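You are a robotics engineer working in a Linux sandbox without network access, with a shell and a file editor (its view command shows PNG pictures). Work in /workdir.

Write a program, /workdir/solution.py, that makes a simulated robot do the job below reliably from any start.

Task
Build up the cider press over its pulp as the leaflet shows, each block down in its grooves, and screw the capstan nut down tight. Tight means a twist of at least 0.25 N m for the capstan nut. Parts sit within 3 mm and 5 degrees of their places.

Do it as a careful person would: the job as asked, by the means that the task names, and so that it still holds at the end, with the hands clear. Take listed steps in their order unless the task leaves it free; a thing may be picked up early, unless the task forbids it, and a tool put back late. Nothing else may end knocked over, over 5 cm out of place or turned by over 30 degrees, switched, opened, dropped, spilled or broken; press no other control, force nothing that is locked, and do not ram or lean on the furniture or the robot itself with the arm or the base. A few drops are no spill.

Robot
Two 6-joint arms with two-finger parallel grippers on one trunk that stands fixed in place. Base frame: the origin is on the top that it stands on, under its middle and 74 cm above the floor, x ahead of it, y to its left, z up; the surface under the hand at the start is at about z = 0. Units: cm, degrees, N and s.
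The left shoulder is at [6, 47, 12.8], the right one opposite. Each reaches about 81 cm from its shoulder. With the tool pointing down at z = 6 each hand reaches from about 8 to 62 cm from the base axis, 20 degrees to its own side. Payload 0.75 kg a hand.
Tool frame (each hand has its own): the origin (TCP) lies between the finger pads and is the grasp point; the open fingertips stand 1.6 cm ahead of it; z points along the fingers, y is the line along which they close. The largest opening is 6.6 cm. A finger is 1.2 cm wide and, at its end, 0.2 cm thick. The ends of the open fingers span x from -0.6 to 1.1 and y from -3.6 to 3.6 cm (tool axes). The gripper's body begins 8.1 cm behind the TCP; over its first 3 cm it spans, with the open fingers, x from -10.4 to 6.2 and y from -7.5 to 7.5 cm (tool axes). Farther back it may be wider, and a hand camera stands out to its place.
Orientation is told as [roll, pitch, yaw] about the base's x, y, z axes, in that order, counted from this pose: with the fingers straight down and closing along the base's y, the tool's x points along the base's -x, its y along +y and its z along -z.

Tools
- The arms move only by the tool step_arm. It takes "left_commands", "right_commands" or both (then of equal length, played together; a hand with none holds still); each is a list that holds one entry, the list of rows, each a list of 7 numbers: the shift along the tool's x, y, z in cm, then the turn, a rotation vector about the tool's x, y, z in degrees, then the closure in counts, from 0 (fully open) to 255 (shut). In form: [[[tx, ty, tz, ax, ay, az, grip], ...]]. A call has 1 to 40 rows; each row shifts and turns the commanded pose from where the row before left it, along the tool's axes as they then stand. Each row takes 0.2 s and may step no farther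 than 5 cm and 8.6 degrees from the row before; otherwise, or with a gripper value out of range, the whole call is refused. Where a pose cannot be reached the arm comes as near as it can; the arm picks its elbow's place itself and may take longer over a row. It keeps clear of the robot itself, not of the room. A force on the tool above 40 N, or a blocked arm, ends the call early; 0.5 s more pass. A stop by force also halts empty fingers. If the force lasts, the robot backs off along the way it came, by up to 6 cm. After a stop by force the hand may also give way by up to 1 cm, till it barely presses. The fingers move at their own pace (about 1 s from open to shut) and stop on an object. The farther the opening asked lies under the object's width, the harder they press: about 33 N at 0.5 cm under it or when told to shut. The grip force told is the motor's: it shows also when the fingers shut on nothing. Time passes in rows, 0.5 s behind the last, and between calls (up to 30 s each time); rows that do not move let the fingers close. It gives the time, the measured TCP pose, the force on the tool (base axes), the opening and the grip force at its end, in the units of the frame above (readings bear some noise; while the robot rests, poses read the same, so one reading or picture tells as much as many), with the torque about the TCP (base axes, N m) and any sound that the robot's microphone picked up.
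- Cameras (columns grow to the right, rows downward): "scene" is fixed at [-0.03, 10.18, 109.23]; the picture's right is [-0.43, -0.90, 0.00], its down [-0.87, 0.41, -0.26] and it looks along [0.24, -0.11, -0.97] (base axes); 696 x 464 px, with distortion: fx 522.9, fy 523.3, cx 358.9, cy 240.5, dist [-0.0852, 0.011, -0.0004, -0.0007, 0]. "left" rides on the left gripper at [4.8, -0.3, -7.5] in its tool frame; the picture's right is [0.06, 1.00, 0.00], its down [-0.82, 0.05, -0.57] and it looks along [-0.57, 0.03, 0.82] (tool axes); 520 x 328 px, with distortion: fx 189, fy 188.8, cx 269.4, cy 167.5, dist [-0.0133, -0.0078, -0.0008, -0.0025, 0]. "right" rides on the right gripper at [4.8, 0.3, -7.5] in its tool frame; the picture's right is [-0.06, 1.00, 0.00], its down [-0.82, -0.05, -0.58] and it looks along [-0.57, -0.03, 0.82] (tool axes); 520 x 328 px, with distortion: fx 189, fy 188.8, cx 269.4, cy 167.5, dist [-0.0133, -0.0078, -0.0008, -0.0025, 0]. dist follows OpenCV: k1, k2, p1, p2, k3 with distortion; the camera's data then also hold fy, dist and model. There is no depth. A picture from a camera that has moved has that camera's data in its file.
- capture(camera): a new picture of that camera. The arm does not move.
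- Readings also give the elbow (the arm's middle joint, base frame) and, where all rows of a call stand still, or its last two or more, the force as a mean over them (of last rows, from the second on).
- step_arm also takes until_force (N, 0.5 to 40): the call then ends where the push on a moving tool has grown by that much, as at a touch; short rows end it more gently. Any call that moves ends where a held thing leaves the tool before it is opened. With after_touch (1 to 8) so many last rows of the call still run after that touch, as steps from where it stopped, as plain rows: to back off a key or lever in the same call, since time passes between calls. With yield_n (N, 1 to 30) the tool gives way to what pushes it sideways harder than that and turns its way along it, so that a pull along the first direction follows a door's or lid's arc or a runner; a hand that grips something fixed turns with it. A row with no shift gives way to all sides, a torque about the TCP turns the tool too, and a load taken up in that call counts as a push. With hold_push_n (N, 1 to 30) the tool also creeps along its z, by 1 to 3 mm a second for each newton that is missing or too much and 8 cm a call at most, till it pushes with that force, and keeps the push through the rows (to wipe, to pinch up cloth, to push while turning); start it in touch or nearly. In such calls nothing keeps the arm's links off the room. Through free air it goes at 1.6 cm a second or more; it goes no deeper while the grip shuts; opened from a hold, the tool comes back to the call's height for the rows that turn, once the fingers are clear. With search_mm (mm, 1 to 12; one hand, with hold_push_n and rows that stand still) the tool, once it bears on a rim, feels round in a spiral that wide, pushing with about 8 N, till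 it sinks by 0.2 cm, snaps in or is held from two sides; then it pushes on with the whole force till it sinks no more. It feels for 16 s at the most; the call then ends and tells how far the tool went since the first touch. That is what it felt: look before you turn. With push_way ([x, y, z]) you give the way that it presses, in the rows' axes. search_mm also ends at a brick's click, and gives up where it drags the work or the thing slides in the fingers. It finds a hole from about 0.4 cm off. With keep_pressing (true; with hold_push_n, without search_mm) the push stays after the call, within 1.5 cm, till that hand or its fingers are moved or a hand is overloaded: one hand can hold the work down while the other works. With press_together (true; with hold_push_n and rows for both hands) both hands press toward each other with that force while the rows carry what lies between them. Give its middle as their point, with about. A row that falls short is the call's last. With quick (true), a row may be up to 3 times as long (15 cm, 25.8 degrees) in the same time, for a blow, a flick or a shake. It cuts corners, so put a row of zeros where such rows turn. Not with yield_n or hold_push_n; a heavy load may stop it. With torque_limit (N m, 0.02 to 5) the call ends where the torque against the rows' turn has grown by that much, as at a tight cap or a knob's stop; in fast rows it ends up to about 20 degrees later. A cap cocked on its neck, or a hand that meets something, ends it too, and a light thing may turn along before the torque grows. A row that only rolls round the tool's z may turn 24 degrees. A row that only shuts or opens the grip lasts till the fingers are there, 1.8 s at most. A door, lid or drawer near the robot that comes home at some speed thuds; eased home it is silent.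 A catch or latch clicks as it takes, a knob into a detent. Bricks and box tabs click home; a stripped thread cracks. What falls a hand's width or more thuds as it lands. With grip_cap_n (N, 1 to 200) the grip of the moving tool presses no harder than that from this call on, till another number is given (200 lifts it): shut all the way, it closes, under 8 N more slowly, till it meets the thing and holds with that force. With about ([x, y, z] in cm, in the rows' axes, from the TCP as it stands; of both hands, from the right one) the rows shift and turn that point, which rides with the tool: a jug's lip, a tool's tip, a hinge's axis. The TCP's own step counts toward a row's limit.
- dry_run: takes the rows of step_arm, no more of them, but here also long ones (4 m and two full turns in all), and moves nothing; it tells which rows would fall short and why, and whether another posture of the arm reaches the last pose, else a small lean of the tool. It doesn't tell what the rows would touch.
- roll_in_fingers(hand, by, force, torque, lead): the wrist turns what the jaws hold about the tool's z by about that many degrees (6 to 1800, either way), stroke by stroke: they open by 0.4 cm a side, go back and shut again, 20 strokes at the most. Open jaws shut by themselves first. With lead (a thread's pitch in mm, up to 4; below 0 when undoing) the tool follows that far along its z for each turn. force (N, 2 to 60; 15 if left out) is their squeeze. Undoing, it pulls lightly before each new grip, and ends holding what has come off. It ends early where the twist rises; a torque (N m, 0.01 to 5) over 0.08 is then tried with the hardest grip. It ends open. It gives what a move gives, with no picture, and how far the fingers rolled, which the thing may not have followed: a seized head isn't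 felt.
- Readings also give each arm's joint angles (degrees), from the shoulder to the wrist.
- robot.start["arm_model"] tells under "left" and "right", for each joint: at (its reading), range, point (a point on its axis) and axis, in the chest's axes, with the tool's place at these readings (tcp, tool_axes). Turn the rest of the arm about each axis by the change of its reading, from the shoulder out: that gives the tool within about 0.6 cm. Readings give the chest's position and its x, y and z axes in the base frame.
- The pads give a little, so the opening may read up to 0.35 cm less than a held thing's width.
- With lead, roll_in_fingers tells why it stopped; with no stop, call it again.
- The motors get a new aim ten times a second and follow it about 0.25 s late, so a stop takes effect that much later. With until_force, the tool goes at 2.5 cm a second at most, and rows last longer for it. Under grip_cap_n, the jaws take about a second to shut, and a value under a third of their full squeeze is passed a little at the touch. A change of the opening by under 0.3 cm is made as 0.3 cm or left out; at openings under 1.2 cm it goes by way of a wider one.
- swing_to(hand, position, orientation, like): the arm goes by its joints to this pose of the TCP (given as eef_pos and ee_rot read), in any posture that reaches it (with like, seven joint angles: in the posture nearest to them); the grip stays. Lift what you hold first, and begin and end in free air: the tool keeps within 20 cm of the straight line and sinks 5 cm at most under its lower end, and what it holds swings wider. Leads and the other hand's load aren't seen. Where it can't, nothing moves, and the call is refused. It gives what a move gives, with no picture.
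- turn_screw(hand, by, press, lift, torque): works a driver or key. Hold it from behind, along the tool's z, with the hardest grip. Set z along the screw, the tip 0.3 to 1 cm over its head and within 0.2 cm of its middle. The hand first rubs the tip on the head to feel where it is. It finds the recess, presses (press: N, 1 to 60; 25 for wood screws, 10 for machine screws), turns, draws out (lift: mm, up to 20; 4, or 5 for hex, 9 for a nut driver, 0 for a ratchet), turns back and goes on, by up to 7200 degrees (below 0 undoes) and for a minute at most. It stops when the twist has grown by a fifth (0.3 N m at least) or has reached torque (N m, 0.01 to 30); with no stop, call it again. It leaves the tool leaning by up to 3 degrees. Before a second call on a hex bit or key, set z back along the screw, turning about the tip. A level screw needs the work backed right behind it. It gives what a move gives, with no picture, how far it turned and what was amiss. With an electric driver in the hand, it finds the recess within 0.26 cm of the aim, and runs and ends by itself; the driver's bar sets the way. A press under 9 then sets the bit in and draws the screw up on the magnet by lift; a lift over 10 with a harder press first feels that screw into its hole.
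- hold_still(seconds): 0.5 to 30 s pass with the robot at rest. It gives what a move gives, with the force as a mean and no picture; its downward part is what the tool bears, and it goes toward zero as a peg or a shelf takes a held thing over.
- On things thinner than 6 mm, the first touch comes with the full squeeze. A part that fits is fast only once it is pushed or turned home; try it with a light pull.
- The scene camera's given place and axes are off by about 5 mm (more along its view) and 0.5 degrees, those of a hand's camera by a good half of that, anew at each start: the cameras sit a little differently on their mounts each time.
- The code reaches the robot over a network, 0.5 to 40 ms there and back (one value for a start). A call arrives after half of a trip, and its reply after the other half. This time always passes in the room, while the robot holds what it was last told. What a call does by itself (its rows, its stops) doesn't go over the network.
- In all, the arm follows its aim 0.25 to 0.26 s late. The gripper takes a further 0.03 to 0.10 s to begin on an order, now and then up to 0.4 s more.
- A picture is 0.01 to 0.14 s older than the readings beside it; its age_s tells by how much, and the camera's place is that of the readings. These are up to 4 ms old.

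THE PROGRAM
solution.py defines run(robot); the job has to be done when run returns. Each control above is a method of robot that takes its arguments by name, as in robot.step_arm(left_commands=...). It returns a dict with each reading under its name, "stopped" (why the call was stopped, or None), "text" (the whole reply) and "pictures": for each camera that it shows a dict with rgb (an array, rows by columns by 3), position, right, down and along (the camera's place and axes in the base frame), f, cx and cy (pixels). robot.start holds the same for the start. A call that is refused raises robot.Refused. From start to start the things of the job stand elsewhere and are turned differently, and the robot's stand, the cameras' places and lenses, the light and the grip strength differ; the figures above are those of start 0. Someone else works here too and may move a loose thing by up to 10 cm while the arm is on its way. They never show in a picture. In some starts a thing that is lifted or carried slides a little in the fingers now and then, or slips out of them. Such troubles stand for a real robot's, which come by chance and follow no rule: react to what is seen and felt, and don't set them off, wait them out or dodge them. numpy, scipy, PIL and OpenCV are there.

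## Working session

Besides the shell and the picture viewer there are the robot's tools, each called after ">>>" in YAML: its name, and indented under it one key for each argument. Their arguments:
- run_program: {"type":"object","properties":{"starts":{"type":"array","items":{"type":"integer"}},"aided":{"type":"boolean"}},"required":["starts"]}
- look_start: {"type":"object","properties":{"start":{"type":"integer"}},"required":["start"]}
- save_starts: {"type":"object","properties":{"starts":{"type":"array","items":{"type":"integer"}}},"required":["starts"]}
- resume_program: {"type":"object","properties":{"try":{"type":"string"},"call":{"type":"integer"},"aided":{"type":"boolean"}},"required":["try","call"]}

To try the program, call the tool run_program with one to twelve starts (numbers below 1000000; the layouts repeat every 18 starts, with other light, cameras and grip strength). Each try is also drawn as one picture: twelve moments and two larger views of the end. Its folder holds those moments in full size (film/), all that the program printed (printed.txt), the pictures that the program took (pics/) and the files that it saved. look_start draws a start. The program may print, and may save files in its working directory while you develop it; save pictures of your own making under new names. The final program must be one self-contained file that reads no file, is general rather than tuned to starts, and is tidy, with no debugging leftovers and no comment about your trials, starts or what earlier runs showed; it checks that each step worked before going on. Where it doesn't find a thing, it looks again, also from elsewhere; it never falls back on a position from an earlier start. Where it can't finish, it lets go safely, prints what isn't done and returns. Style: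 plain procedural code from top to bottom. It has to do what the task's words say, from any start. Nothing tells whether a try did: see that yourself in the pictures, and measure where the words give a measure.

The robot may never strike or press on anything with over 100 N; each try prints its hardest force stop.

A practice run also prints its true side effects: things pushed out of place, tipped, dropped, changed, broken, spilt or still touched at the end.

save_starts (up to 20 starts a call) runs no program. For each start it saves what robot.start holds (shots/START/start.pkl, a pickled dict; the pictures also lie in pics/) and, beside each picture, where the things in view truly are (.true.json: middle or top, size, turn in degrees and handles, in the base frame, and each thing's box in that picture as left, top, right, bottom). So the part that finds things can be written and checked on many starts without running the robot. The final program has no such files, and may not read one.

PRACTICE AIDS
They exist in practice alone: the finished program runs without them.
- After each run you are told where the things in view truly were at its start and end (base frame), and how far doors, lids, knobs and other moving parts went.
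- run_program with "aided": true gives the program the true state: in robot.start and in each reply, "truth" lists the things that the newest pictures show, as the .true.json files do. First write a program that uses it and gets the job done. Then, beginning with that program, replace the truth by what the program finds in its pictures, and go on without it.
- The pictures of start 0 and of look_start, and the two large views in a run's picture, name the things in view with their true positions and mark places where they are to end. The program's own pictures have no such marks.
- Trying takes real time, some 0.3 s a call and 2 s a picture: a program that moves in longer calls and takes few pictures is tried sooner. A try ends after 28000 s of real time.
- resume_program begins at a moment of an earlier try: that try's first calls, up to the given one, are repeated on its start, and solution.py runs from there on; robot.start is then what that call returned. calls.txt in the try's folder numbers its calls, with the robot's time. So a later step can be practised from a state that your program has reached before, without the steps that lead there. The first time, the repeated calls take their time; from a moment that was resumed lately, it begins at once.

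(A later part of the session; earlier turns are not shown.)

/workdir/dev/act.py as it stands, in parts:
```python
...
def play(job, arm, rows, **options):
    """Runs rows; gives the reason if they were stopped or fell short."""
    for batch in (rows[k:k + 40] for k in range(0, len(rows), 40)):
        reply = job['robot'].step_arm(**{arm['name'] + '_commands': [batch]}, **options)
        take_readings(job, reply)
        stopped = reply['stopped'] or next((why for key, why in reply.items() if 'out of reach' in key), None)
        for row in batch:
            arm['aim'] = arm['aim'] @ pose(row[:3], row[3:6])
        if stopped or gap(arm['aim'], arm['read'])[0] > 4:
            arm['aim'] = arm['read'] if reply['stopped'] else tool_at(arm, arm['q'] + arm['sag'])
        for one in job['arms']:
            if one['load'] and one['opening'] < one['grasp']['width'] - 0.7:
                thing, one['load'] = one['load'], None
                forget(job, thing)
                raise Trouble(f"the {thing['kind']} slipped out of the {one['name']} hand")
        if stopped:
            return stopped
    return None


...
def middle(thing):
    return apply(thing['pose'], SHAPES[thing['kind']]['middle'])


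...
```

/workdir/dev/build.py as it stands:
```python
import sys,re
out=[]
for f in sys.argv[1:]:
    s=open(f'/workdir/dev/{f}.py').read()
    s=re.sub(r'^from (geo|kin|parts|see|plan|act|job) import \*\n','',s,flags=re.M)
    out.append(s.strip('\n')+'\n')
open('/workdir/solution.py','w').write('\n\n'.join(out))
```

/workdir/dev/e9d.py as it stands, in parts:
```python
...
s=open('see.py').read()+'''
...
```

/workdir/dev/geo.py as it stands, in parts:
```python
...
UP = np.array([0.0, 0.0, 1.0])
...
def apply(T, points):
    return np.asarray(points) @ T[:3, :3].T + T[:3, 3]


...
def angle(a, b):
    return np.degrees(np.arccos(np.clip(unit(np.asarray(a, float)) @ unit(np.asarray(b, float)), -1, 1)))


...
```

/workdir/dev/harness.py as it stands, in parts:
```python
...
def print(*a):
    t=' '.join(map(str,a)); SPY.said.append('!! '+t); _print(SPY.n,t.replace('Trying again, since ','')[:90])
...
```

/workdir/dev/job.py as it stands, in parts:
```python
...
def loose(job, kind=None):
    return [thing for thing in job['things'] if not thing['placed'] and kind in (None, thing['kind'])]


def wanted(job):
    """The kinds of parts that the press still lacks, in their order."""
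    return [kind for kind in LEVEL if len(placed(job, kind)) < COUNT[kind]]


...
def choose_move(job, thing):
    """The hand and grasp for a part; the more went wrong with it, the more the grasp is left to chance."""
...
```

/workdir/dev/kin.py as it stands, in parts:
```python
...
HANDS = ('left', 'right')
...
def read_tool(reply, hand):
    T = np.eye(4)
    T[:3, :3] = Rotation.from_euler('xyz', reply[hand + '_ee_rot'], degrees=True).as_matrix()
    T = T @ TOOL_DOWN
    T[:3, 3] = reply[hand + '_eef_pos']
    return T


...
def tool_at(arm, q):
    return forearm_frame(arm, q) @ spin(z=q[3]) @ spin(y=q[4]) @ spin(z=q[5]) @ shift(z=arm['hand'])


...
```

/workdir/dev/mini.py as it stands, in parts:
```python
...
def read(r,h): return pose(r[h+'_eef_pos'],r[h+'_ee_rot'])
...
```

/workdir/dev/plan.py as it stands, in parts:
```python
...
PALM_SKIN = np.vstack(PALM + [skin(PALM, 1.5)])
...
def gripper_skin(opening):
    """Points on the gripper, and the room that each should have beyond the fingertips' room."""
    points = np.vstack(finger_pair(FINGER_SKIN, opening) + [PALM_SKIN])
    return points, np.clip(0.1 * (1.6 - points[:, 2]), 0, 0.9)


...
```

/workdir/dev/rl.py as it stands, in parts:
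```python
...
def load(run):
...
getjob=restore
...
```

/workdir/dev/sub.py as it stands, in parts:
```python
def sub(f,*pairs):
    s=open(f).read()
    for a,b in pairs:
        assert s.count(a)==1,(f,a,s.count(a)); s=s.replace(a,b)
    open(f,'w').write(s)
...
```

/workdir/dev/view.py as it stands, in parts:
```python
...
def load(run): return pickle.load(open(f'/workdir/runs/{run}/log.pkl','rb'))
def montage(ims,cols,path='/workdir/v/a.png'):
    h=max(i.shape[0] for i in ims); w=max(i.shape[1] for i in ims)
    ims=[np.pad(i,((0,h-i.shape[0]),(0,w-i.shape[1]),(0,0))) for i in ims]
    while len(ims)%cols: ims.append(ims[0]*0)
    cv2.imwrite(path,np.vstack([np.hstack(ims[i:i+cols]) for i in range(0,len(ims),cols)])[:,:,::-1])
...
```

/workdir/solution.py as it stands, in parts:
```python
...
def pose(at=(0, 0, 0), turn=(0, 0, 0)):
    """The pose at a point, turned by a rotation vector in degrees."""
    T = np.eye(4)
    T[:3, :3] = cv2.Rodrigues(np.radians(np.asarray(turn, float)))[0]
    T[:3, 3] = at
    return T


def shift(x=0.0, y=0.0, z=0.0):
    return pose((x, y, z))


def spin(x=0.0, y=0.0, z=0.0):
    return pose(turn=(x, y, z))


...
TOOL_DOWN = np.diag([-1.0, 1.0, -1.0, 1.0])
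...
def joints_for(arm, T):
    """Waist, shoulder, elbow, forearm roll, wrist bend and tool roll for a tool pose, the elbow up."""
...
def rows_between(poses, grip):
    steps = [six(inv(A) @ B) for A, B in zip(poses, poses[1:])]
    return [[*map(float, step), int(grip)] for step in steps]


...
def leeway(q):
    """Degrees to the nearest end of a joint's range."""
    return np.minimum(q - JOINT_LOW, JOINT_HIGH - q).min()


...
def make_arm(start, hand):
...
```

```bash
cd /workdir/dev; cat plan.py
```

```text
from kin import *
from see import *

# ---------------------------------------------------------------- room for the arm

PINCH = shift(0.35, 0, 1.0)     # the middle of the pads, in the tool's frame
FINGER = np.vstack([box(-0.2, 0.95, 0, 0.3, 1.55, 1.6), box(-2.9, 2.9, 0.4, 2.9, -7, -5)])
PALM = [box(-2.4, 2.4, -7.6, 7.6, -10.5, -6.7), box(2.4, 6.3, -2.5, 2.5, -11, -6.8),
        box(-12.7, -2.4, -2.5, 2.5, -13.7, -8.2), box(-3.5, 3.5, -3.5, 3.5, -23, -10.5)]
FOREARM = make_shape([box(-4, 4, -4, 4, -33, 3)], unseen=1)
MEETING_SPACE = (17, -24, 9), (42, 24, 24)      # where both hands reach
JOINT_LOW = np.array([-170, -85, 20, -115, 14, -170])
JOINT_HIGH = np.array([170, 76, 158, 115, 122, 170])


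def skin(solids, spacing):
    """Points all over the surface of convex solids."""
    points = []
    for corners in solids:
        points += list(corners)
        for a, b, c in corners[ConvexHull(corners).simplices]:
            n = int(np.ceil(np.linalg.norm([b - a, c - a, c - b], axis=1).max() / spacing))
            points += [a + (b - a) * i / n + (c - a) * j / n for i in range(n + 1) for j in range(n + 1 - i)]
    points = np.array(points)
    return points[np.unique(np.round(points / spacing), axis=0, return_index=True)[1]]


FINGER_SKIN = np.vstack([FINGER, skin([FINGER], 0.7)])
PALM_SKIN = np.vstack(PALM + [skin(PALM, 1.5)])


def finger_pair(points, opening):
    return [(points + (0, opening / 2, 0)) * (1, side, 1) for side in (1, -1)]


def gripper_shape(opening, palm=True):
    solids = finger_pair(FINGER, opening) + PALM * palm
    return make_shape(solids, unseen=len(solids))


def gripper_skin(opening):
    """Points on the gripper, and the room that each should have beyond the fingertips' room."""
    points = np.vstack(finger_pair(FINGER_SKIN, opening) + [PALM_SKIN])
    return points, np.clip(0.1 * (1.6 - points[:, 2]), 0, 0.9)


def distances(points, obstacles):
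    """How far each point lies from the nearest obstacle (shape, pose), at the least."""
    return np.min([depth_in(shape, apply(inv(T), points)) for shape, T in obstacles], axis=0)


def room(points, spare, obstacles, most=2.5):
    """How far the points, each with room to spare, stay from the table and the obstacles."""
    least = min(most, (points[:, 2] - spare).min())
    for shape, T in obstacles:
        local = (points - T[:3, 3]) @ T[:3, :3]
        near = np.maximum(shape['low'] - local, local - shape['high']).max(axis=1) - spare < least
        if near.any():
            least = min(least, (depth_in(shape, local[near]) - spare[near]).min())
    return least


def true_tool(arm, q):
    """Where the tool truly is at these readings: the joints are off by their offsets, the tool by a drift too."""
    T = tool_at(arm, q + arm['offsets'])
    return shift(*T[:3, 3]) @ arm['drift'] @ shift(*-T[:3, 3]) @ T


def joints(arm, X):
    """The readings at which the tool truly is at X."""
    at = X[:3, 3] - arm['drift'][:3, 3]
    return joints_for(arm, shift(*at) @ inv(arm['drift']) @ shift(*-at) @ X) - arm['offsets']


def leeway(q):
    """Degrees to the nearest end of a joint's range."""
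    return np.minimum(q - JOINT_LOW, JOINT_HIGH - q).min()


def arm_room(arm, q, body, obstacles):
    """The room of the forearm and of the points that ride with the tool."""
    forearm = apply(forearm_frame(arm, q + arm['offsets']), np.outer(np.linspace(-30, 0, 9), UP))
    points = np.vstack([apply(true_tool(arm, q), body[0]), forearm])
    return room(points, np.r_[body[1], np.full(9, 4.5)], obstacles)


def arm_solids(arm, q, opening):
    return [(gripper_shape(opening), true_tool(arm, q)), (FOREARM, forearm_frame(arm, q + arm['offsets']))]


def joint_line(arm, corners, pace=3.0, turn=7.0):
    """Joint angles along straight lines through the corners (the first left out), a row apart."""
    path = []
    for a, b in zip(corners, corners[1:]):
        marks = [tool_at(arm, a + (b - a) * s) for s in np.linspace(0, 1, 5)]
        most = max(max(np.array(gap(A, B)) / (pace, turn)) for A, B in zip(marks, marks[1:]))
        count = max(1, int(np.ceil(4 * most)))
        path += [a + (b - a) * k / count for k in range(1, count + 1)]
    return path


def find_way(arm, start, goal, body, obstacles, rng):
    """The corners of a short way through free air between two postures, or None.

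    Postures are drawn at random round the straight way, and the shortest chain of them is tried link by link;
    in later rounds short links are preferred.
    """
    ends = [(tool_at(arm, q), min(arm_room(arm, q, body, obstacles), 1.0) - 0.15) for q in (start, goal)]

    def free(q):
        wanted = min(2.0, *(least + 0.15 * gap(tool_at(arm, q), end)[0] for end, least in ends))
        return arm_room(arm, q, body, obstacles) >= wanted
    for count, power in ((0, 1), (80, 1), (300, 2), (900, 2)):
        bulges = rng.normal([0, -14, 0, 0, 0, 0], [14, 10, 14, 10, 14, 14], (count, 6)) * rng.uniform(0.1, 1.4, (count, 1))
        drawn = start + (goal - start) * rng.uniform(-0.3, 1.3, (count, 1)).clip(0, 1) + bulges
        nodes = np.array([start, goal] + [q for q in drawn if leeway(q) > 0 and free(q)])
        lengths, tried = (np.linalg.norm((nodes[:, None] - nodes) * [1, 1, 0.8, 0.3, 0.5, 0.2], axis=2) + 3 * power) ** power, set()
        for _ in range(min(1 + count, 250)):
            onward, way = dijkstra(lengths, indices=1, return_predecessors=True)[1], [0]
            while onward[way[-1]] >= 0:
                way.append(onward[way[-1]])
            for a, b in sorted(set(zip(way, way[1:])) - tried):
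                tried.add((a, b))
                if not all(map(free, rng.permutation(joint_line(arm, nodes[[a, b]], 1.5, 7.0)))):
                    lengths[a, b] = lengths[b, a] = 0
                    break
            else:
                if way[-1] == 1:
                    return list(nodes[way])
                break
    return None


# ---------------------------------------------------------------- grasps


def grasp_sites(kind):
    """Frames on a part between two faces that the pads can take: (frame with y across them, width, cost)."""
    if kind == 'half plate':
        sites = [(pose((KNOB_X, 0, 2.85), (0, 0, a)), 1.4, 0.0) for a in range(0, 180, 15)]
        sites += [(pose((2.75, 3.76 * side, 0.6), (0, 0, 21 * side - 90)), 5.7, 5.0) for side in (1, -1)]
    elif kind == 'collar':
        sites = [(pose((0, 0, z), (0, 0, a)), 3.35, 3 * (z - 0.2)) for a in range(0, 180, 30) for z in (0.2, 0.45)]
    elif kind == 'nut':
        sites = [(pose((0, 0, z), (0, 0, a)), 5.8, 1.5 * abs(z - 1.65)) for a in (0, 90) for z in (1.2, 1.6, 2.0)]
        sites += [(spin(z=a) @ pose((2.35, 0, 1.52), (90, 0, 0)), 1.75, 3.0) for a in range(0, 360, 90)]
    elif kind == 'thrust bar':
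        sites = [(shift(x, 0, z), 2.8, z - 0.6 + 0.04 * x * x) for x in (-0.8, 0, 0.8) for z in (0.6, 1.05)]
        sites += [(pose((x, 0, 0.6), (90, 0, 0)), 1.2, 3.0) for x in (-3.3, 3.3)]
    else:
        sites = [(shift(x, 0, z), 2.0, 0.5 * (z - 1.4)) for x in (-3.3, -2.2, -1.1, 0, 1.1, 2.2, 3.3) for z in (1.4, 1.8)]
        for x in (-4.7, -1.3, 0, 1.3, 4.7) if kind == 'long block' else (-3.8, -2.4, 2.4, 3.8):
            sites.append((shift(x, 0, 2.25), 2.0, 1.0))
            sites += [(pose((x, y, 1.3), (90, 0, 0)), 2.6, 2 * abs(y)) for y in (-0.8, -0.3, 0, 0.3, 0.8)]
        sites = [(F, width, cost + 0.04 * F[0, 3] ** 2) for F, width, cost in sites]
    return [(F @ spin(z=a), width, cost) for F, width, cost in sites for a in (0, 180)]


def grasps(kind, T, graze, skews):
    """The ways to take a part that lies at T: the tool's pose in the part's frame, before and after the fingers shut.

    The fingers may graze the part's neighbours by so much, and may come askew and roll the part as they shut.
    """
    for F, width, cost in grasp_sites(kind):
        for lean, skew in ((lean, skew) for lean in np.arange(-180, 180, 7.5) for skew in skews):
            G, held = (F @ spin(x=a) @ spin(y=lean) @ TOOL_DOWN @ inv(PINCH) for a in (skew, 0))
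            upward = (T @ G)[2, :3]
            if upward[2] < -0.6 and abs(upward[1]) < 0.55 and apply(inv(G), SHAPES[kind]['corners'])[:, 2].min() > -5.8:
                for opening, extra in {min(6.6, width + 1.3): 1.5, min(6.6, width + 2.6): 0.0}.items():
                    yield {'site': F, 'tool': G, 'held': held, 'width': width, 'opening': opening, 'graze': graze,
                           'cost': cost + extra + 0.1 * abs(skew) + 3 * (1 + upward[2])}


def backed_off(X, by):
    """A tool pose drawn back, half along the fingers and half upward, but never sideways against a finger."""
    return X @ shift(*by * unit(X[2, :3] * (1, 0, 1) - UP))


def poses_cost(arm, poses, opening, obstacles, graze=0.0):
    """How tight some tool poses are for the joints and for the gripper; infinite where one is out of the question."""
    postures = []
    for X in poses:
        postures.append(joints(arm, X))
        if leeway(postures[-1]) < 0 or np.abs(postures[-1] - postures[0]).max() > 70:
            return np.inf
    body, least = gripper_skin(opening), 1.2
    for q in postures[::-1]:
        least = min(least, arm_room(arm, q, body, obstacles) + graze)
        if least < 0.12:
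            return np.inf
    return 0.5 / least + 3 * max(0, 1 - min(map(leeway, postures)) / 18) ** 2


def taking_cost(arm, T, grasp, obstacles):
    X = T @ grasp['tool']
    return poses_cost(arm, [backed_off(X, 7), backed_off(X, 2.5), X], grasp['opening'], obstacles, grasp['graze'])


def best_goal(arm, G, width, goals, obstacles):
    """The cost and the easiest of some goals for a part in whose frame the tool is at G.

    A goal lists poses of the part, from the one over its place down to its place.
    """
    best = (np.inf, None)
    for goal in goals:
        X = goal[-1] @ G
        if X[2, 2] < -0.55 and best[0] > 0.45:
            cost = poses_cost(arm, [P @ G for P in goal[:-1]] + [backed_off(X, 3), X], min(6.6, width + 1.3), obstacles)
            best = (cost, goal) if cost < best[0] else best
    return best


def best_move(arms, T, choices, goals, obstacles):
    """The best hand and grasp to bring a part from T to one of the goals, or None."""
    best, least = None, np.inf
    for grasp in sorted(choices, key=lambda grasp: grasp['cost']):
        for arm in arms:
            cost = grasp['cost'] + 0.15 * max(0, -T[1, 3] * np.sign(arm['shoulder'][1]))
            if cost + 1.0 < least and any((goal[-1] @ grasp['held'])[2, 2] < -0.55 for goal in goals):
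                cost += taking_cost(arm, T, grasp, obstacles)
                if cost + 0.55 < least:
                    cost += best_goal(arm, grasp['held'], grasp['width'], goals, obstacles)[0]
                    if cost < least:
                        best, least = (arm, grasp), cost
    return best


def meeting_pose(arms, tools, obstacles, rng):
    """An easy pose for a part in whose frame two hands are at the tools' poses, found by trying at random, or None."""
    body, best, most = gripper_skin(6.6), None, -np.inf
    for attempt in range(700):
        if attempt < 250:
            M = shift(*rng.uniform(*MEETING_SPACE))
            ways = np.array([unit((M[:3, 3] - arm['shoulder']) * (1, 1, 0)) - 0.7 * UP for arm in arms])
            U, _, V = np.linalg.svd(ways.T @ [G[:3, 2] for G in tools] + rng.normal(0, 0.35, (3, 3)))
            M[:3, :3] = U * (1, 1, np.linalg.det(U @ V)) @ V
        else:
            M = best @ pose(*rng.normal(0, [[3], [12]], (2, 3)) * rng.uniform())
            M[:3, 3] = np.clip(M[:3, 3], *MEETING_SPACE)
        ease = room(M[None, :3, 3], np.array([6.0]), obstacles)
        for arm, X in ((arm, backed_off(M @ G, by)) for by in (0, 7) for arm, G in zip(arms, tools)):
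            if ease - 0.02 * M[2, 3] > most:
                q = joints(arm, X)
                ease = min(ease, leeway(q) / 8)
                ease = min(ease, arm_room(arm, q, body, obstacles)) if ease - 0.02 * M[2, 3] > most else ease
        if ease - 0.02 * M[2, 3] > most:
            best, most = M, ease - 0.02 * M[2, 3]
    return best if most > 0.6 else None


def best_meeting(arms, kind, G, width, goals, obstacles, rng):
    """How the second hand can take a part from the first, whose tool is at G, to bring it to one of the goals.

    Gives its grasp and the part's pose at their meeting, or None.
    """
    giver, choices, able = gripper_shape(width + 1), [], []
    for grasp in grasps(kind, goals[0][-1], 0.0, [0]):
        points, spare = gripper_skin(grasp['opening'])
        least = (depth_in(giver, apply(inv(G) @ grasp['tool'], points)) - 2 * spare).min()
        if least > 0.7:
            choices.append((grasp['cost'] + 3 / min(least, 2.5) + rng.uniform(0, 0.2), grasp))
    for cost, grasp in sorted(choices, key=first):
        if cost + 0.55 < min(map(first, able), default=np.inf):
            able.append((cost + best_goal(arms[1], grasp['held'], grasp['width'], goals, obstacles)[0], grasp))
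    for cost, grasp in sorted(able, key=first)[:3]:
        M = meeting_pose(arms, [G, grasp['tool']], obstacles, rng) if cost < np.inf else None
        if M is not None:
            return grasp, M
    return None


def best_passing(arms, thing, choices, goals, obstacles, rng):
    """A hand and a grasp, well out toward one end, from which the other hand can take a part on, or None."""
    T, tried = thing['pose'], 0
    for grasp in sorted(choices, key=lambda grasp: grasp['cost'] - 0.5 * min(8, abs(apply(grasp['held'], -8 * UP)[0]))):
        for pair in sorted((arms, arms[::-1]), key=lambda pair: -pair[0]['shoulder'][1] * T[1, 3]):
            if tried < 6 and taking_cost(pair[0], T, grasp, obstacles) < 2.5 + 2 * grasp['graze']:
                if best_meeting(pair, thing['kind'], grasp['held'], grasp['width'], goals, obstacles, rng):
                    return pair[0], grasp
                tried += 1
    return None
```

```bash
cd /workdir/dev; export OPENBLAS_NUM_THREADS=1; cat rl.py | head -120; grep -n "ARM_BASE\|^MAST\|^TRUNK" *.py | head
```

```text
from data import *
from job import *
import act,job as jobmod,os
src=open('/workdir/dev/harness.py').read(); exec(src[:src.index('def bare')])
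def rough_pose(t):
    k,W=rough(t); return k,(W[0] if W else None)
def load(run):
    d=sorted(glob.glob(f'/workdir/runs/{run}'.replace(':','_start')))[-1]; L=[]
    with open(d+'/log.pkl','rb') as f:
        try:
            while True: L.append(pickle.load(f))
        except Exception: pass
    files=sorted([p for p in glob.glob(d+'/pics/*.png') if not os.path.basename(p).startswith('000')],key=lambda p:int(os.path.basename(p).split('_')[0]))
    caps=[e for e in L if e['call']=='capture']
    for e,p in zip(caps[::-1],files[::-1]) if len(files)>len(caps) else zip(caps,files): e['file']=p
    L[0]['dir']=d
    return L
def reply_of(e):
    r=dict(e['reply']); c=e['args']['camera']; assert e['file'].endswith(c+'.png')
    r['pictures']={c:dict(r['pictures'][c],rgb=cv2.imread(e['file'])[:,:,::-1].copy())}; return r
getjob=restore
def getview(e,job):
    cam=e['args']['camera']; v=make_view(reply_of(e)['pictures'][cam]); arm=None; v['camera']=cam
    if cam!='scene':
        arm=job['arms'][HANDS.index(cam)]; arm['mount']=inv(arm['read'])@v['read']@arm.get('skew',np.eye(4)); v['pose']=tool(arm)@arm['mount']
    else: v['pose']=job.get('overhead',v['read'])
    return v,arm
def draw(job,v,s=2,box_=None,gamma=0.8,press=True):
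    h,w=v['rgb'].shape[:2]; b=box_ or (0,0,w,h); im=None
    im=overlay(v,SHAPES['press'],inv(v['pose'])@(job['press']['pose'] if press else shift(z=900)),screens_in(job,v,job['press']),s=s,box_=b,gamma=gamma,col=(0,255,255))
    for t in job['things']: im=overlay(v,SHAPES[t['kind']],inv(v['pose'])@t['pose'],screens_in(job,v,t),s=s,box_=b,im=im,col=(0,255,0))
    return im
def after(L,n):
    """the job as it stood after the pictures up to n were worked in"""
    return getjob(next(e for e in L[n+1:] if e['call']!='capture')['job'])
def show(L,ns,s=1.5,box_=None,cols=2,marks=True,gamma=.8):
    ims=[]
    for n in ns:
        j=after(L,n); v,_=getview(L[n],j); h,w=v['rgb'].shape[:2]
        im=draw(j,v,s,box_,gamma) if marks else crop(v['rgb'].astype(np.uint8),*(box_ or (0,0,w,h)),s,gamma)
        cv2.putText(im,str(n),(4,18),0,0.6,(255,255,0),2); ims.append(im)
    montage(ims,cols)
def calls(L,a=0,b=9999):
    for e in L[1:]:
        if a<=e['n']<=b:
            r=e['reply']; x=''
            for t in e['said']: print('   ',t)
            if e['call']=='step_arm':
                h=[k for k in e['args'] if 'commands' in k][0].split('_')[0]
                x=f"{h[0]}{len(e['args'][h+'_commands'][0])} p{r[h+'_eef_pos']} F{np.round(r[h+'_contact_force']).astype(int)} op{r[h+'_opening']} {r['stopped'] or ''}"
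            elif e['call']=='capture': x=e['args']['camera']
            print(e['n'],r.get('t',''),'/'.join([f for f in e['stack'] if f not in('next_step','bring','play','drive','call','<listcomp>')][:3]),x)
def story(L):
    """one line for each step"""
    out,last='',None
    for e in L[1:]:
        st=[f for f in e['stack'] if f not in('next_step','bring','<listcomp>')]; top=st[0] if st else ''
        for t in e['said']: out+=('\n'+t+'\n' if len(t)>20 else ' '+t)
        if top!=last:
            if top=='approach' : out+='\n'
            j=e['job']; extra=''
            if top in('insert','set_down'): extra=''.join('(%s %s)'%(a['name'][0].upper(),j['things'][a['load']]['kind']) for a in j['arms'] if a['load'] is not None)
            if top not in('let_go','check_place'): out+=' %s%s@%d'%(top[:8],extra,e['n'])
            last=top
    print(out.replace('\n\n','\n'))
class Replay:
    def __init__(s,entries): s.e=list(entries)
    def capture(s,camera):
        e=s.e.pop(0); assert e['args']['camera']==camera; return reply_of(e)
if __name__=='__main__':
    for r in sys.argv[1:]:
        for d in sorted(glob.glob(f'/workdir/runs/{r}*'.replace(':','_start'))): print('==',os.path.basename(d)); story(load(os.path.basename(d)))
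def truth(L,n,kind):
    return [(t['centre'],t.get('yaw'),t.get('tilt')) for t in tlist(L[n]['reply'].get('truth')) if rough(t)[0]==kind]
def track(L,a,b,kind):
    for e in L[a:b+1]:
        if e['call']=='capture' and L[e['n']+1]['call']!='capture':
            j=after(L,e['n']); print(e['n'],e['stack'][-4:-1],'true',truth(L,e['n'],kind) or truth(L,e['n']-1,kind),'est',[(middle(t).round(1).tolist(),round(heading(t['pose'][:3,0])),round(angle(t['pose'][:3,2],UP)),round(float(t['score']),2)) for t in j['things'] if t['kind']==kind and not t['placed']])
harness.py:14:    job['fixtures']=list(zip([SHAPES['board'],PRESS_HULL,LEAFLET,MAST,ARM_BASE,ARM_BASE,TRUNK][-len(F):],F))
job.py:371:    fixtures = [(MAST, STILL)] + [(ARM_BASE, shift(*arm['shoulder'][:2])) for arm in arms] + [(TRUNK, STILL)]
parts.py:48:MAST = make_shape([disc(5.5, 0, 5, step=45), np.vstack([disc(3, 5, 6, step=45), disc(3, 59, 60, -16, 45)])], unseen=2)
parts.py:49:TRUNK = make_shape([disc(4, 0, 70, step=45)], unseen=1)     # the room that the arms are kept out of
parts.py:50:ARM_BASE = make_shape([disc(10.5, 0, 2.5, step=45), disc(6.5, 2.5, 10, step=45)], unseen=2)
t30.py:3:def fixtures(P,F): return [(PRESS_HULL,P),(LEAFLET,F),(MAST,STILL),(ARM_BASE,shift(6,47)),(ARM_BASE,shift(6,-47))]
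```

```bash
cd /workdir; grep -l "robot's body" runs/*/printed.txt; grep -c "robot's body" runs/*/calls.txt | grep -v ":0"; cat dev/kin.py
```

```text
runs/023_start59/printed.txt
runs/027_start98/printed.txt
from geo import *

# ---------------------------------------------------------------- the arms' kinematics

HANDS = ('left', 'right')
TOOL_DOWN = np.diag([-1.0, 1.0, -1.0, 1.0])


def read_tool(reply, hand):
    T = np.eye(4)
    T[:3, :3] = Rotation.from_euler('xyz', reply[hand + '_ee_rot'], degrees=True).as_matrix()
    T = T @ TOOL_DOWN
    T[:3, 3] = reply[hand + '_eef_pos']
    return T


def read_links(start, hand):
    """The shoulder's place and the lengths of upper arm, forearm and hand."""
    model = start['arm_model'][hand]
    shoulder, elbow, wrist = (np.array(model['point'][i]) for i in (1, 3, 5))
    chest = np.array(start['chest position']) + shoulder @ np.array(start['chest axes'])
    return {'shoulder': chest, 'upper': np.linalg.norm(elbow - shoulder), 'fore': np.linalg.norm(wrist - elbow),
            'hand': np.linalg.norm(model['tcp'] - wrist)}


def forearm_frame(arm, q):
    """At the wrist, with z along the forearm and y along the elbow's axis."""
    turned = pose(arm['shoulder'], (0, 0, q[0]))
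    return turned @ spin(y=q[1]) @ shift(z=arm['upper']) @ spin(y=q[2]) @ shift(z=arm['fore'])


def tool_at(arm, q):
    return forearm_frame(arm, q) @ spin(z=q[3]) @ spin(y=q[4]) @ spin(z=q[5]) @ shift(z=arm['hand'])


def joints_for(arm, T):
    """Waist, shoulder, elbow, forearm roll, wrist bend and tool roll for a tool pose, the elbow up."""
    d = T[:3, 3] - arm['hand'] * T[:3, 2] - arm['shoulder']
    a, b, span = arm['upper'], arm['fore'], np.linalg.norm(d)
    bend = np.arccos(np.clip((span ** 2 - a * a - b * b) / (2 * a * b), -1, 1))
    rise = np.arctan2(np.hypot(d[0], d[1]), d[2]) - np.arctan2(b * np.sin(bend), a + b * np.cos(bend))
    q = np.r_[heading(d), np.degrees([rise, bend]), 0, 0, 0]
    R = forearm_frame(arm, q)[:3, :3].T @ T[:3, :3]
    q[3:] = np.degrees([np.arctan2(R[1, 2], R[0, 2]), np.arccos(np.clip(R[2, 2], -1, 1)), np.arctan2(R[2, 1], -R[2, 0])])
    return q


def rows_between(poses, grip):
    steps = [six(inv(A) @ B) for A, B in zip(poses, poses[1:])]
    return [[*map(float, step), int(grip)] for step in steps]


def straight(A, B, pace=3.0, turn=7.0):
    """Poses from A (left out) to B along a straight line."""
    d = six(inv(A) @ B)
    count = int(max(1, np.ceil(np.linalg.norm(d[:3]) / pace), np.ceil(np.linalg.norm(d[3:]) / turn)))
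    return [A @ pose(d[:3] * k / count, d[3:] * k / count) for k in range(1, count + 1)]
```

```bash
cd /workdir/dev; export OPENBLAS_NUM_THREADS=1; cat > c22.py <<'E'
from rl import *
def body(a,q):
    X=tool_at(a,q); pts=apply(X,gripper_skin(6.6)[0]); sh=a['shoulder']
    r=np.hypot(*(pts-sh)[:,:2].T); low=pts[:,2]<20
    k=np.argmin(np.where(low,r,99))
    return 'q',q.round().astype(int).tolist(),'nearest r %.1f z %.1f loc'%(r[k],pts[k,2]),gripper_skin(6.6)[0][k].round(1).tolist()
for r in sys.argv[1:]:
    L=load(r)
    for e in L[1:]:
        t=str(e['reply'].get('stopped'))+str([v for k,v in e['reply'].items() if 'out of reach' in k])
        if "body" in t:
            h=[k for k in e['args'] if 'commands' in k][0].split('_')[0]; j=getjob(L[e['n']+1]['job']); a=j['arms'][HANDS.index(h)]
            print(e['n'],e['stack'][2:5],e['reply'][h+'_eef_pos'],e['reply'][h+'_ee_rot'],*body(a,a['q']))
E
python3 c22.py 027:98 023:59; python3 - <<'E'
import sys; sys.argv=['x']
exec(open('/workdir/dev/c22.py').read())
import glob
# nearest approach to the arm base without a stop, over all logs
res=[]
for d in sorted(glob.glob('/workdir/runs/02[3-7]_*')):
    try: L=load(os.path.basename(d))
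    except Exception as ex: continue
    best=None
    for e in L[1:]:
        if e['call']!='step_arm' or not e['job']: continue
        t=str(e['reply'].get('stopped'))+str([v for k,v in e['reply'].items() if 'out of reach' in k])
        if 'body' in t: continue
        h=[k for k in e['args'] if 'commands' in k][0].split('_')[0]
        X=read_tool(e['reply'],h); sh=np.array([6,47*(1 if h=='left' else -1),12.8])
        if np.hypot(*(X[:3,3]-sh)[:2])>24: continue
        pts=apply(X,gripper_skin(6.6)[0]); r=np.hypot(*(pts-sh)[:,:2].T); k=np.argmin(np.where(pts[:,2]<20,r,99))
        if best is None or r[k]<best[0]: best=(round(r[k],1),round(pts[k,2],1),gripper_skin(6.6)[0][k].round(1).tolist(),os.path.basename(d),e['n'],e['reply'][h+'_joint angles'])
    if best: res.append(best)
for b in sorted(res)[:14]: print(b)
E
```

```text
391 ['take', 'line_up', 'glide'] [17.46, -35.91, 8.22] [-8.6, -13.3, 164.6] q [25, -19, 137, 17, 67, -146] nearest r 8.8 z 14.1 loc [-2.4, 7.6, -6.7]
398 ['take', 'line_up', 'glide'] [17.89, -35.9, 7.72] [6.8, 13.4, -16.4] q [26, -16, 137, 15, 66, 36] nearest r 9.2 z 13.9 loc [2.4, -7.6, -6.7]
405 ['take', 'line_up', 'glide'] [17.82, -35.7, 7.04] [-7.2, -21.6, 164.5] q [21, -9, 135, 20, 69, -152] nearest r 10.0 z 13.2 loc [-2.4, 7.6, -6.7]
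412 ['take', 'line_up', 'glide'] [17.11, -35.83, 8.45] [-6.1, -13.7, 163.4] q [27, -18, 136, 15, 68, -142] nearest r 8.6 z 14.7 loc [-2.4, 7.6, -6.7]
421 ['take', 'line_up', 'glide'] [17.01, -36.07, 8.89] [-6.2, -14.0, 163.9] q [27, -19, 136, 15, 70, -143] nearest r 8.5 z 15.1 loc [-2.4, 7.6, -6.7]
430 ['take', 'line_up', 'glide'] [18.09, -35.99, 6.82] [5.7, 22.5, -16.2] q [20, -7, 134, 19, 69, 28] nearest r 10.3 z 13.2 loc [2.4, -7.6, -6.7]
439 ['take', 'line_up', 'glide'] [16.56, -36.35, 9.94] [-7.6, -6.8, 162.4] q [32, -27, 138, 11, 69, -134] nearest r 7.1 z 17.5 loc [-2.4, 7.6, -8.4]
448 ['take', 'line_up', 'glide'] [17.15, -36.42, 9.47] [6.3, 6.7, -18.2] q [32, -25, 137, 10, 68, 46] nearest r 7.7 z 15.5 loc [2.4, -7.6, -6.7]
457 ['take', 'line_up', 'glide'] [18.13, -35.96, 7.19] [6.9, 16.0, -16.0] q [23, -13, 136, 17, 66, 32] nearest r 9.7 z 13.4 loc [2.4, -7.6, -6.7]
149 ['take', 'line_up', 'glide'] [23.52, -44.01, 2.59] [-2.5, -12.5, 13.7] q [12, -17, 149, -4, 36, 1] nearest r 9.4 z 11.8 loc [6.3, 2.5, -11.0]
(np.float64(5.5), np.float64(20.5), [-0.2, 3.3, 1.6], '023_start71', 497, [-129.7, -56.7, 0.0, 131.9, -3.6, 105.1, 56.9])
(np.float64(7.2), np.float64(17.7), [-2.4, 7.6, -8.4], '027_start98', 437, [31.5, -38.6, 0.0, 148.4, 10.8, 69.1, -134.1])
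(np.float64(7.5), np.float64(22.1), [-0.2, 3.3, 1.6], '027_start117', 369, [125.8, -51.4, 0.0, 127.0, 1.8, 102.9, -61.4])
(np.float64(8.3), np.float64(11.7), [-12.7, -1.5, -10.4], '026_start97', 329, [-0.8, 15.0, 0.0, 146.9, 69.8, 102.5, 109.2])
(np.float64(8.3), np.float64(19.8), [-2.4, -7.6, -10.5], '026_start96', 341, [8.0, -36.3, 0.0, 146.6, 5.5, 63.5, 98.3])
(np.float64(8.8), np.float64(18.3), [6.3, -2.5, -11.0], '023_start59', 145, [14.5, -41.4, 0.0, 152.7, -5.2, 55.7, 5.8])
(np.float64(8.8), np.float64(18.4), [-2.0, -7.6, -10.5], '025_start78', 137, [-2.0, -34.2, 0.0, 148.2, 13.3, 61.6, 82.5])
(np.float64(9.1), np.float64(13.9), [6.3, -2.5, -6.8], '023_start64', 300, [66.8, -28.8, 0.0, 149.8, -17.7, 64.5, 43.1])
(np.float64(9.1), np.float64(19.0), [6.3, 2.5, -11.0], '027_start113', 163, [11.8, -37.8, 0.0, 150.1, -2.6, 60.9, 0.1])
(np.float64(9.8), np.float64(14.8), [6.3, -2.5, -6.8], '026_start100', 495, [59.4, -26.0, 0.0, 147.0, -11.5, 66.6, 32.7])
(np.float64(10.0), np.float64(11.5), [-12.7, 2.5, -8.2], '027_start120', 418, [58.9, -17.5, 0.0, 150.0, -5.5, 52.2, -129.4])
(np.float64(10.2), np.float64(15.0), [6.3, -2.5, -6.8], '027_start100', 305, [57.8, -23.2, 0.0, 145.4, -9.9, 67.9, 30.9])
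(np.float64(10.3), np.float64(14.4), [2.4, -7.6, -6.7], '023_start70', 260, [23.4, -23.9, 0.0, 145.3, 11.6, 62.7, 65.1])
(np.float64(10.4), np.float64(18.4), [-12.7, -2.5, -8.2], '027_start99', 362, [49.5, -13.0, 0.0, 141.8, -11.7, 70.4, 150.5])
```

```bash
cd /workdir/dev; export OPENBLAS_NUM_THREADS=1
cat > x9.py <<'E'
import pickle
def run(robot):
    rng=np.random.default_rng(1); out=[]
    for hand in ('right','left'):
        arm=make_arm(robot.start,hand); S=arm['aim']; sg=np.sign(arm['shoulder'][1]); n=0
        while n<(450 if hand=='right' else 100):
            b=np.radians(rng.uniform(-10,80)); r=rng.uniform(13,24)
            at=arm['shoulder']*(1,1,0)+(r*np.cos(b),-sg*r*np.sin(b),rng.uniform(1.8,5))
            X=pose(at,np.r_[rng.normal(0,14,2),0])@spin(z=rng.uniform(0,360))@TOOL_DOWN
            q=joints_for(arm,X); Y=shift(z=12)@X; q2=joints_for(arm,Y)
            if leeway(q)<0 or leeway(q2)<0 or abs(q[5]-q2[5])>60: continue
            pts=apply(X,gripper_skin(6.6)[0])
            if np.linalg.norm(pts-arm['shoulder'],axis=1).min()>13.5: continue
            q0=joints_for(arm,S); marks=[S]+[tool_at(arm,q0+(q2-q0)*k/8) for k in range(1,9)]+[shift(z=12-k)@X for k in range(1,13)]
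            try: rep=robot.dry_run(**{hand+'_commands':[rows_between(marks,0)]})
            except robot.Refused as e: rep={'text':'refused '+str(e)}
            n+=1; out.append((hand,X,{k:v for k,v in rep.items() if k!='pictures'}))
            if len(out)<4: print(rep['text'][:600])
    pickle.dump(out,open('dry.pkl','wb'))
E
python3 build.py geo kin parts see plan act job x9; tail -3 ../solution.py
```

```text
            n+=1; out.append((hand,X,{k:v for k,v in rep.items() if k!='pictures'}))
            if len(out)<4: print(rep['text'][:600])
    pickle.dump(out,open('dry.pkl','wb'))
```

>>> run_program:
  starts: [98]
  aided: true

```text
start 98: the program ran to its end; ended at 23 s after 550 calls; force stops 0; side effects: none; picture: runs/028_start98/film.png
truly, at the start (base frame, cm): half plate middle [17.0, 24.4, 2.6], turned -157.0 degrees; half plate middle [43.5, 21.5, 2.9], turned -170.0 degrees; long block middle [26.7, -24.6, 2.4], turned -32.0 degrees; long block middle [47.9, -27.5, 2.4], turned -110.0 degrees; dark block middle [16.6, -24.7, 1.9], turned -113.0 degrees; dark block middle [46.9, -15.0, 2.4], turned -149.0 degrees; thrust bar middle [31.0, 35.0, 2.7], turned 0.0 degrees; brass collar middle [38.0, -30.5, 2.4], turned -90.0 degrees; capstan nut middle [17.5, -35.1, 1.7], turned -17.0 degrees; basket press middle [32.8, 0.5, 11.9], turned -90.0 degrees; cider press board middle [34.0, 0.5, 1.3], turned -90.0 degrees; cider press leaflet middle [63.1, 7.2, 13.3], turned -91.0 degrees
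truly, at the end (base frame, cm): half plate middle [17.0, 24.4, 2.6], turned -157.0 degrees; half plate middle [43.5, 21.5, 2.9], turned -170.0 degrees; long block middle [26.7, -24.6, 2.4], turned -32.0 degrees; long block middle [47.9, -27.5, 2.4], turned -110.0 degrees; dark block middle [16.6, -24.7, 1.9], turned -113.0 degrees; dark block middle [46.9, -15.0, 2.4], turned -149.0 degrees; thrust bar middle [31.0, 35.0, 2.7], turned 0.0 degrees; brass collar middle [38.0, -30.5, 2.4], turned -90.0 degrees; capstan nut middle [17.5, -35.1, 1.7], turned -17.0 degrees; basket press middle [32.8, 0.5, 11.9], turned -90.0 degrees; cider press board middle [34.0, 0.5, 1.3], turned -90.0 degrees; cider press leaflet middle [63.1, 7.2, 13.3], turned -91.0 degrees
every row is in reach
every row is in reach
right hand would fall short: row 16, 17, 18, 19, 20 (row 16: the arm would meet the robot's body; short by 1.0 cm and 0.0 degrees; no clear posture reaches the last pose from here)
```

```bash
cd /workdir/dev; export OPENBLAS_NUM_THREADS=1; cat > c23.py <<'E'
from rl import *
import re
D=pickle.load(open('/workdir/runs/028_start98/dry.pkl','rb'))
L=load('027:98'); job=getjob(L[5]['job']); arms={a['name']:a for a in job['arms']}
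S=[]   # hand, pose, blocked
odd=0
for hand,X,rep in D:
    t=rep['text']
    if 'every row' in t: S.append((hand,X,0)); continue
    m=re.search(r"row ([\d, ]+) \(row (\d+): (.*?);",t)
    if not m: odd+=1; print(t[:200]); continue
    k=int(m.group(2))
    if 'body' not in m.group(3) or k<=8: odd+=1; continue
    S.append((hand,shift(z=20-k)@X,1))
    if k>9: S.append((hand,shift(z=21-k)@X,0))
print(len(S),sum(s[2] for s in S),odd)
pickle.dump(S,open('dry_set.pkl','wb'))
P=gripper_skin(6.6)[0]
import matplotlib; matplotlib.use('Agg'); import matplotlib.pyplot as plt
fig,ax=plt.subplots(1,3,figsize=(15,6))
for hand,X,b in S:
    pts=apply(X,P)-arms[hand]['shoulder']*(1,1,0); r=np.hypot(pts[:,0],pts[:,1])
    d=np.hypot(r,np.maximum(pts[:,2]-11,0)); k=np.argmin(d); loc=P[k]
    g=0 if abs(loc[1])>4 else 1 if loc[0]>0 else 2
    ax[g].plot(r[k],pts[k,2],'r.' if b else 'g.')
for a,t in zip(ax,('rail','camera','rear')): a.set_title(t); a.grid()
plt.savefig('/workdir/v/a.png',dpi=70)
E
python3 c23.py
```

```text
797 247 0Traceback (most recent call last):
  File "/workdir/dev/c23.py", line 19, in <module>
    import matplotlib; matplotlib.use('Agg'); import matplotlib.pyplot as plt
    ^^^^^^^^^^^^^^^^^
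ModuleNotFoundError: No module named 'matplotlib'
```

```bash
cd /workdir/dev; export OPENBLAS_NUM_THREADS=1; cat > c24.py <<'E'
from rl import *
L=load('027:98'); job=getjob(L[5]['job']); arms={a['name']:a for a in job['arms']}
S=pickle.load(open('dry_set.pkl','rb')); P=gripper_skin(6.6)[0]
im=np.full((560,1500,3),255,np.uint8)
for g in range(3):
    for r in range(4,16): cv2.line(im,(g*500+(r-4)*40,0),(g*500+(r-4)*40,560),(220,220,220)); cv2.putText(im,str(r),(g*500+(r-4)*40,550),0,.4,(0,0,0))
    for z in range(6,20): cv2.line(im,(g*500,(20-z)*40),(g*500+460,(20-z)*40),(220,220,220)); cv2.putText(im,str(z),(g*500,(20-z)*40),0,.4,(0,0,0))
for hand,X,b in S:
    pts=apply(X,P)-arms[hand]['shoulder']*(1,1,0); r=np.hypot(pts[:,0],pts[:,1])
    d=np.hypot(r,np.maximum(pts[:,2]-11,0)); k=np.argmin(d); loc=P[k]
    g=0 if abs(loc[1])>4 else 1 if loc[0]>0 else 2
    cv2.circle(im,(int(g*500+(r[k]-4)*40),int((20-pts[k,2])*40)),2,(0,0,255) if b else (0,160,0),-1)
cv2.imwrite('/workdir/v/a.png',im)
E
python3 c24.py
```

```text
(no output)
```

View /workdir/v/a.png

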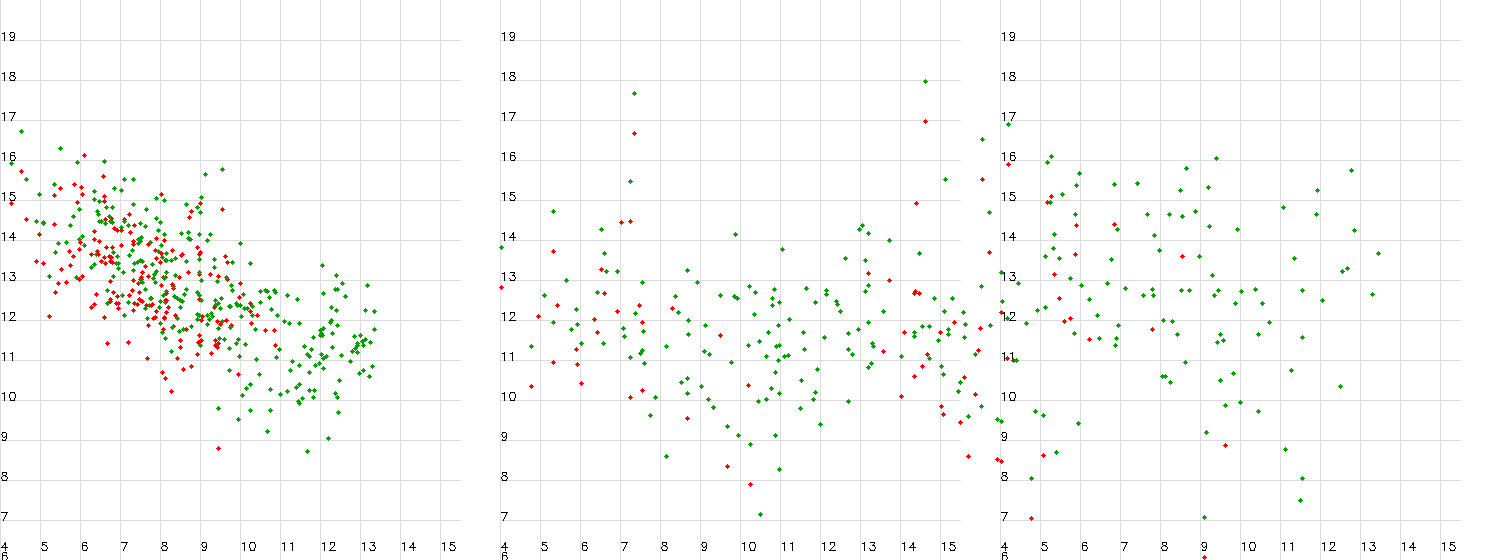

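```bash
cd /workdir/dev; export OPENBLAS_NUM_THREADS=1; cat > c25.py <<'E'
from rl import *
L=load('027:98'); job=getjob(L[5]['job']); arms={a['name']:a for a in job['arms']}
S=pickle.load(open('dry_set.pkl','rb')); y=np.array([s[2] for s in S])
def score(d):
    t=np.sort(d[y==1])[-2]; return round(t,1),round(((d<=t)&(y==0)).sum()/(y==0).sum(),2)
best=[]
for name,P in (('all',PALM_SKIN),('norear',PALM_SKIN[PALM_SKIN[:,0]>-4]),('rear7',PALM_SKIN[PALM_SKIN[:,0]>-8]),('rail',PALM_SKIN[abs(PALM_SKIN[:,0])<3.6])):
  pts=[apply(X,P)-arms[h]['shoulder'] for h,X,b in S]
  for z in (-12,-10,-8,-6,-4,-2,0):
    for x in (-4,-2,0,2):
      for kz in (0.6,1,1.5):
        d=np.array([np.linalg.norm((p-(x,0,z))*(1,1,kz),axis=1).min() for p in pts]); best.append((score(d)[::-1],name,x,z,kz))
for b in sorted(best)[:12]: print(b)
print([b for b in sorted(best) if b[1]=='all'][:5])
print([b for b in sorted(best) if b[2]==0 and b[4]==1][:8])
E
python3 c25.py
```

```text
((np.float64(0.63), np.float64(10.7)), 'rear7', 0, 0, 0.6)
((np.float64(0.67), np.float64(11.1)), 'rear7', 0, -2, 0.6)
((np.float64(0.67), np.float64(12.5)), 'rear7', -2, 0, 0.6)
((np.float64(0.69), np.float64(11.3)), 'rear7', 0, 0, 1)
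((np.float64(0.7), np.float64(10.7)), 'all', 0, 0, 0.6)
((np.float64(0.7), np.float64(11.0)), 'rail', 2, 0, 0.6)
((np.float64(0.7), np.float64(12.8)), 'rear7', -2, -2, 0.6)
((np.float64(0.71), np.float64(11.6)), 'rear7', 0, -4, 0.6)
((np.float64(0.71), np.float64(12.9)), 'rear7', -2, 0, 1)
((np.float64(0.71), np.float64(13.0)), 'rail', 0, -6, 0.6)
((np.float64(0.71), np.float64(14.4)), 'rear7', -4, 0, 0.6)
((np.float64(0.72), np.float64(12.1)), 'all', -2, 0, 0.6)
[((np.float64(0.7), np.float64(10.7)), 'all', 0, 0, 0.6), ((np.float64(0.72), np.float64(12.1)), 'all', -2, 0, 0.6), ((np.float64(0.74), np.float64(11.2)), 'all', 0, 0, 1), ((np.float64(0.74), np.float64(12.4)), 'all', -2, -2, 0.6), ((np.float64(0.75), np.float64(9.7)), 'all', 2, 0, 0.6)]
[((np.float64(0.69), np.float64(11.3)), 'rear7', 0, 0, 1), ((np.float64(0.73), np.float64(12.9)), 'rail', 0, -2, 1), ((np.float64(0.74), np.float64(11.2)), 'all', 0, 0, 1), ((np.float64(0.74), np.float64(12.9)), 'rail', 0, 0, 1), ((np.float64(0.78), np.float64(12.5)), 'norear', 0, 0, 1), ((np.float64(0.79), np.float64(12.7)), 'norear', 0, -2, 1), ((np.float64(0.8), np.float64(12.2)), 'rear7', 0, -2, 1), ((np.float64(0.82), np.float64(13.4)), 'norear', 0, -4, 1)]
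```

```bash
cd /workdir/dev; export OPENBLAS_NUM_THREADS=1; mkdir -p old/c11; cp geo.py kin.py parts.py see.py plan.py act.py job.py harness.py old/c11/; python3 - <<'E'
from sub import *
sub('plan.py',("""    return 0.5 / least + 3 * max(0, 1 - min(map(leeway, postures)) / 18) ** 2
""","""    cramped = SHOULDER_ROOM - np.linalg.norm(apply(poses[-1], PALM_SKIN) - arm['shoulder'], axis=1).min()
    return 0.5 / least + 3 * max(0, 1 - min(map(leeway, postures)) / 18) ** 2 + 1.5 * max(0, cramped)
"""),("JOINT_LOW =","SHOULDER_ROOM = 12                              # nearer to its own shoulder, the robot may hold a gripper off\nJOINT_LOW ="))
E
cat > c26.py <<'E'
from rl import *
import plan,time
rng=np.random.default_rng(0); out=[]
for r,n in (('027:98',389),('023:59',143),('027:100',303),('027:120',416),('027:113',161),('027:113',60)):
    L=load(r)
    for room_ in (0,12):
        plan.SHOULDER_ROOM=room_; line=''
        for k in range(6):
            job=getjob(L[n]['job']); job['troubles']=0; t=min(loose(job,wanted(job)[0]),key=lambda t:np.hypot(*(middle(t)-(6,-47,0))[:2]))
            if k: t['pose']=pose(middle(t),(0,0,k*15))@shift(*-middle(t))@t['pose']
            try: arm,g=choose_move(job,t)
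            except Trouble as e: line+=' none'; continue
            X=t['pose']@g['tool']; d=np.linalg.norm(apply(X,PALM_SKIN)-arm['shoulder'],axis=1).min()
            line+=' d%.1f/w%.1f/lean%d'%(d,g['width'],angle(-X[:3,2],UP)); out.append((room_,arm['name'],X))
        print(r,t['kind'],middle(t).round(0),room_,line,flush=True)
pickle.dump(out,open('grasps_near.pkl','wb'))
E
time python3 c26.py
```

```text
027:98 nut [ 17. -36.   2.] 0  d8.8/w5.8/lean14 d9.0/w5.8/lean9 d10.1/w5.8/lean14 d8.4/w5.8/lean8 d10.1/w5.8/lean9 d8.9/w5.8/lean8
027:98 nut [ 17. -36.   2.] 12  d11.4/w5.8/lean28 d11.8/w5.8/lean28 d12.3/w5.8/lean28 d9.8/w5.8/lean9 d10.1/w5.8/lean9 d10.0/w5.8/lean9
023:59 long block [34.  3. 16.] 0  d42.9/w2.0/lean22 d44.2/w2.0/lean14 d44.7/w2.0/lean29 d44.6/w2.0/lean22 d43.2/w2.0/lean22 d40.6/w2.0/lean22
023:59 long block [34.  3. 16.] 12  d42.9/w2.0/lean22 d44.2/w2.0/lean14 d44.7/w2.0/lean29 d44.6/w2.0/lean22 d43.2/w2.0/lean22 d40.6/w2.0/lean22
027:100 nut [ 19. -35.   2.] 0  d11.1/w5.8/lean14 d11.9/w5.8/lean14 d11.3/w5.8/lean14 d10.2/w5.8/lean14 d10.9/w5.8/lean18 d11.1/w5.8/lean23
027:100 nut [ 19. -35.   2.] 12  d12.0/w5.8/lean14 d11.9/w5.8/lean14 d12.4/w5.8/lean18 d12.5/w5.8/lean23 d11.8/w5.8/lean23 d12.2/w5.8/lean30
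027:120 nut [ 18. -34.   2.] 0  d11.8/w5.8/lean9 d11.0/w5.8/lean9 d10.9/w5.8/lean9 d11.7/w5.8/lean10 d11.0/w5.8/lean10 d10.8/w5.8/lean10
027:120 nut [ 18. -34.   2.] 12  d12.5/w5.8/lean10 d12.1/w5.8/lean10 d12.2/w5.8/lean10 d12.8/w5.8/lean15 d12.1/w5.8/lean15 d12.6/w5.8/lean22
027:113 dark block [ 26. -44.   1.] 0  d11.9/w2.6/lean0 d11.4/w2.6/lean0 d8.3/w2.6/lean0 d11.1/w2.6/lean0 d10.9/w2.6/lean0 d11.8/w2.6/lean0
027:113 dark block [ 26. -44.   1.] 12  d11.9/w2.6/lean0 d12.7/w2.6/lean7 d12.9/w2.6/lean7 d12.9/w2.6/lean7 d12.0/w2.6/lean7 d12.0/w2.6/lean7
027:113 half plate [37.  0. 17.] 0  d46.8/w1.4/lean30 d46.0/w1.4/lean43 d40.7/w1.4/lean45 d37.5/w1.4/lean45 d36.2/w1.4/lean45 d45.3/w1.4/lean22
027:113 half plate [37.  0. 17.] 12  d46.8/w1.4/lean30 d46.0/w1.4/lean43 d40.7/w1.4/lean45 d37.5/w1.4/lean45 d36.2/w1.4/lean45 d45.3/w1.4/lean22
real	2m27.477s
user	2m27.098s
sys	0m0.348s
```

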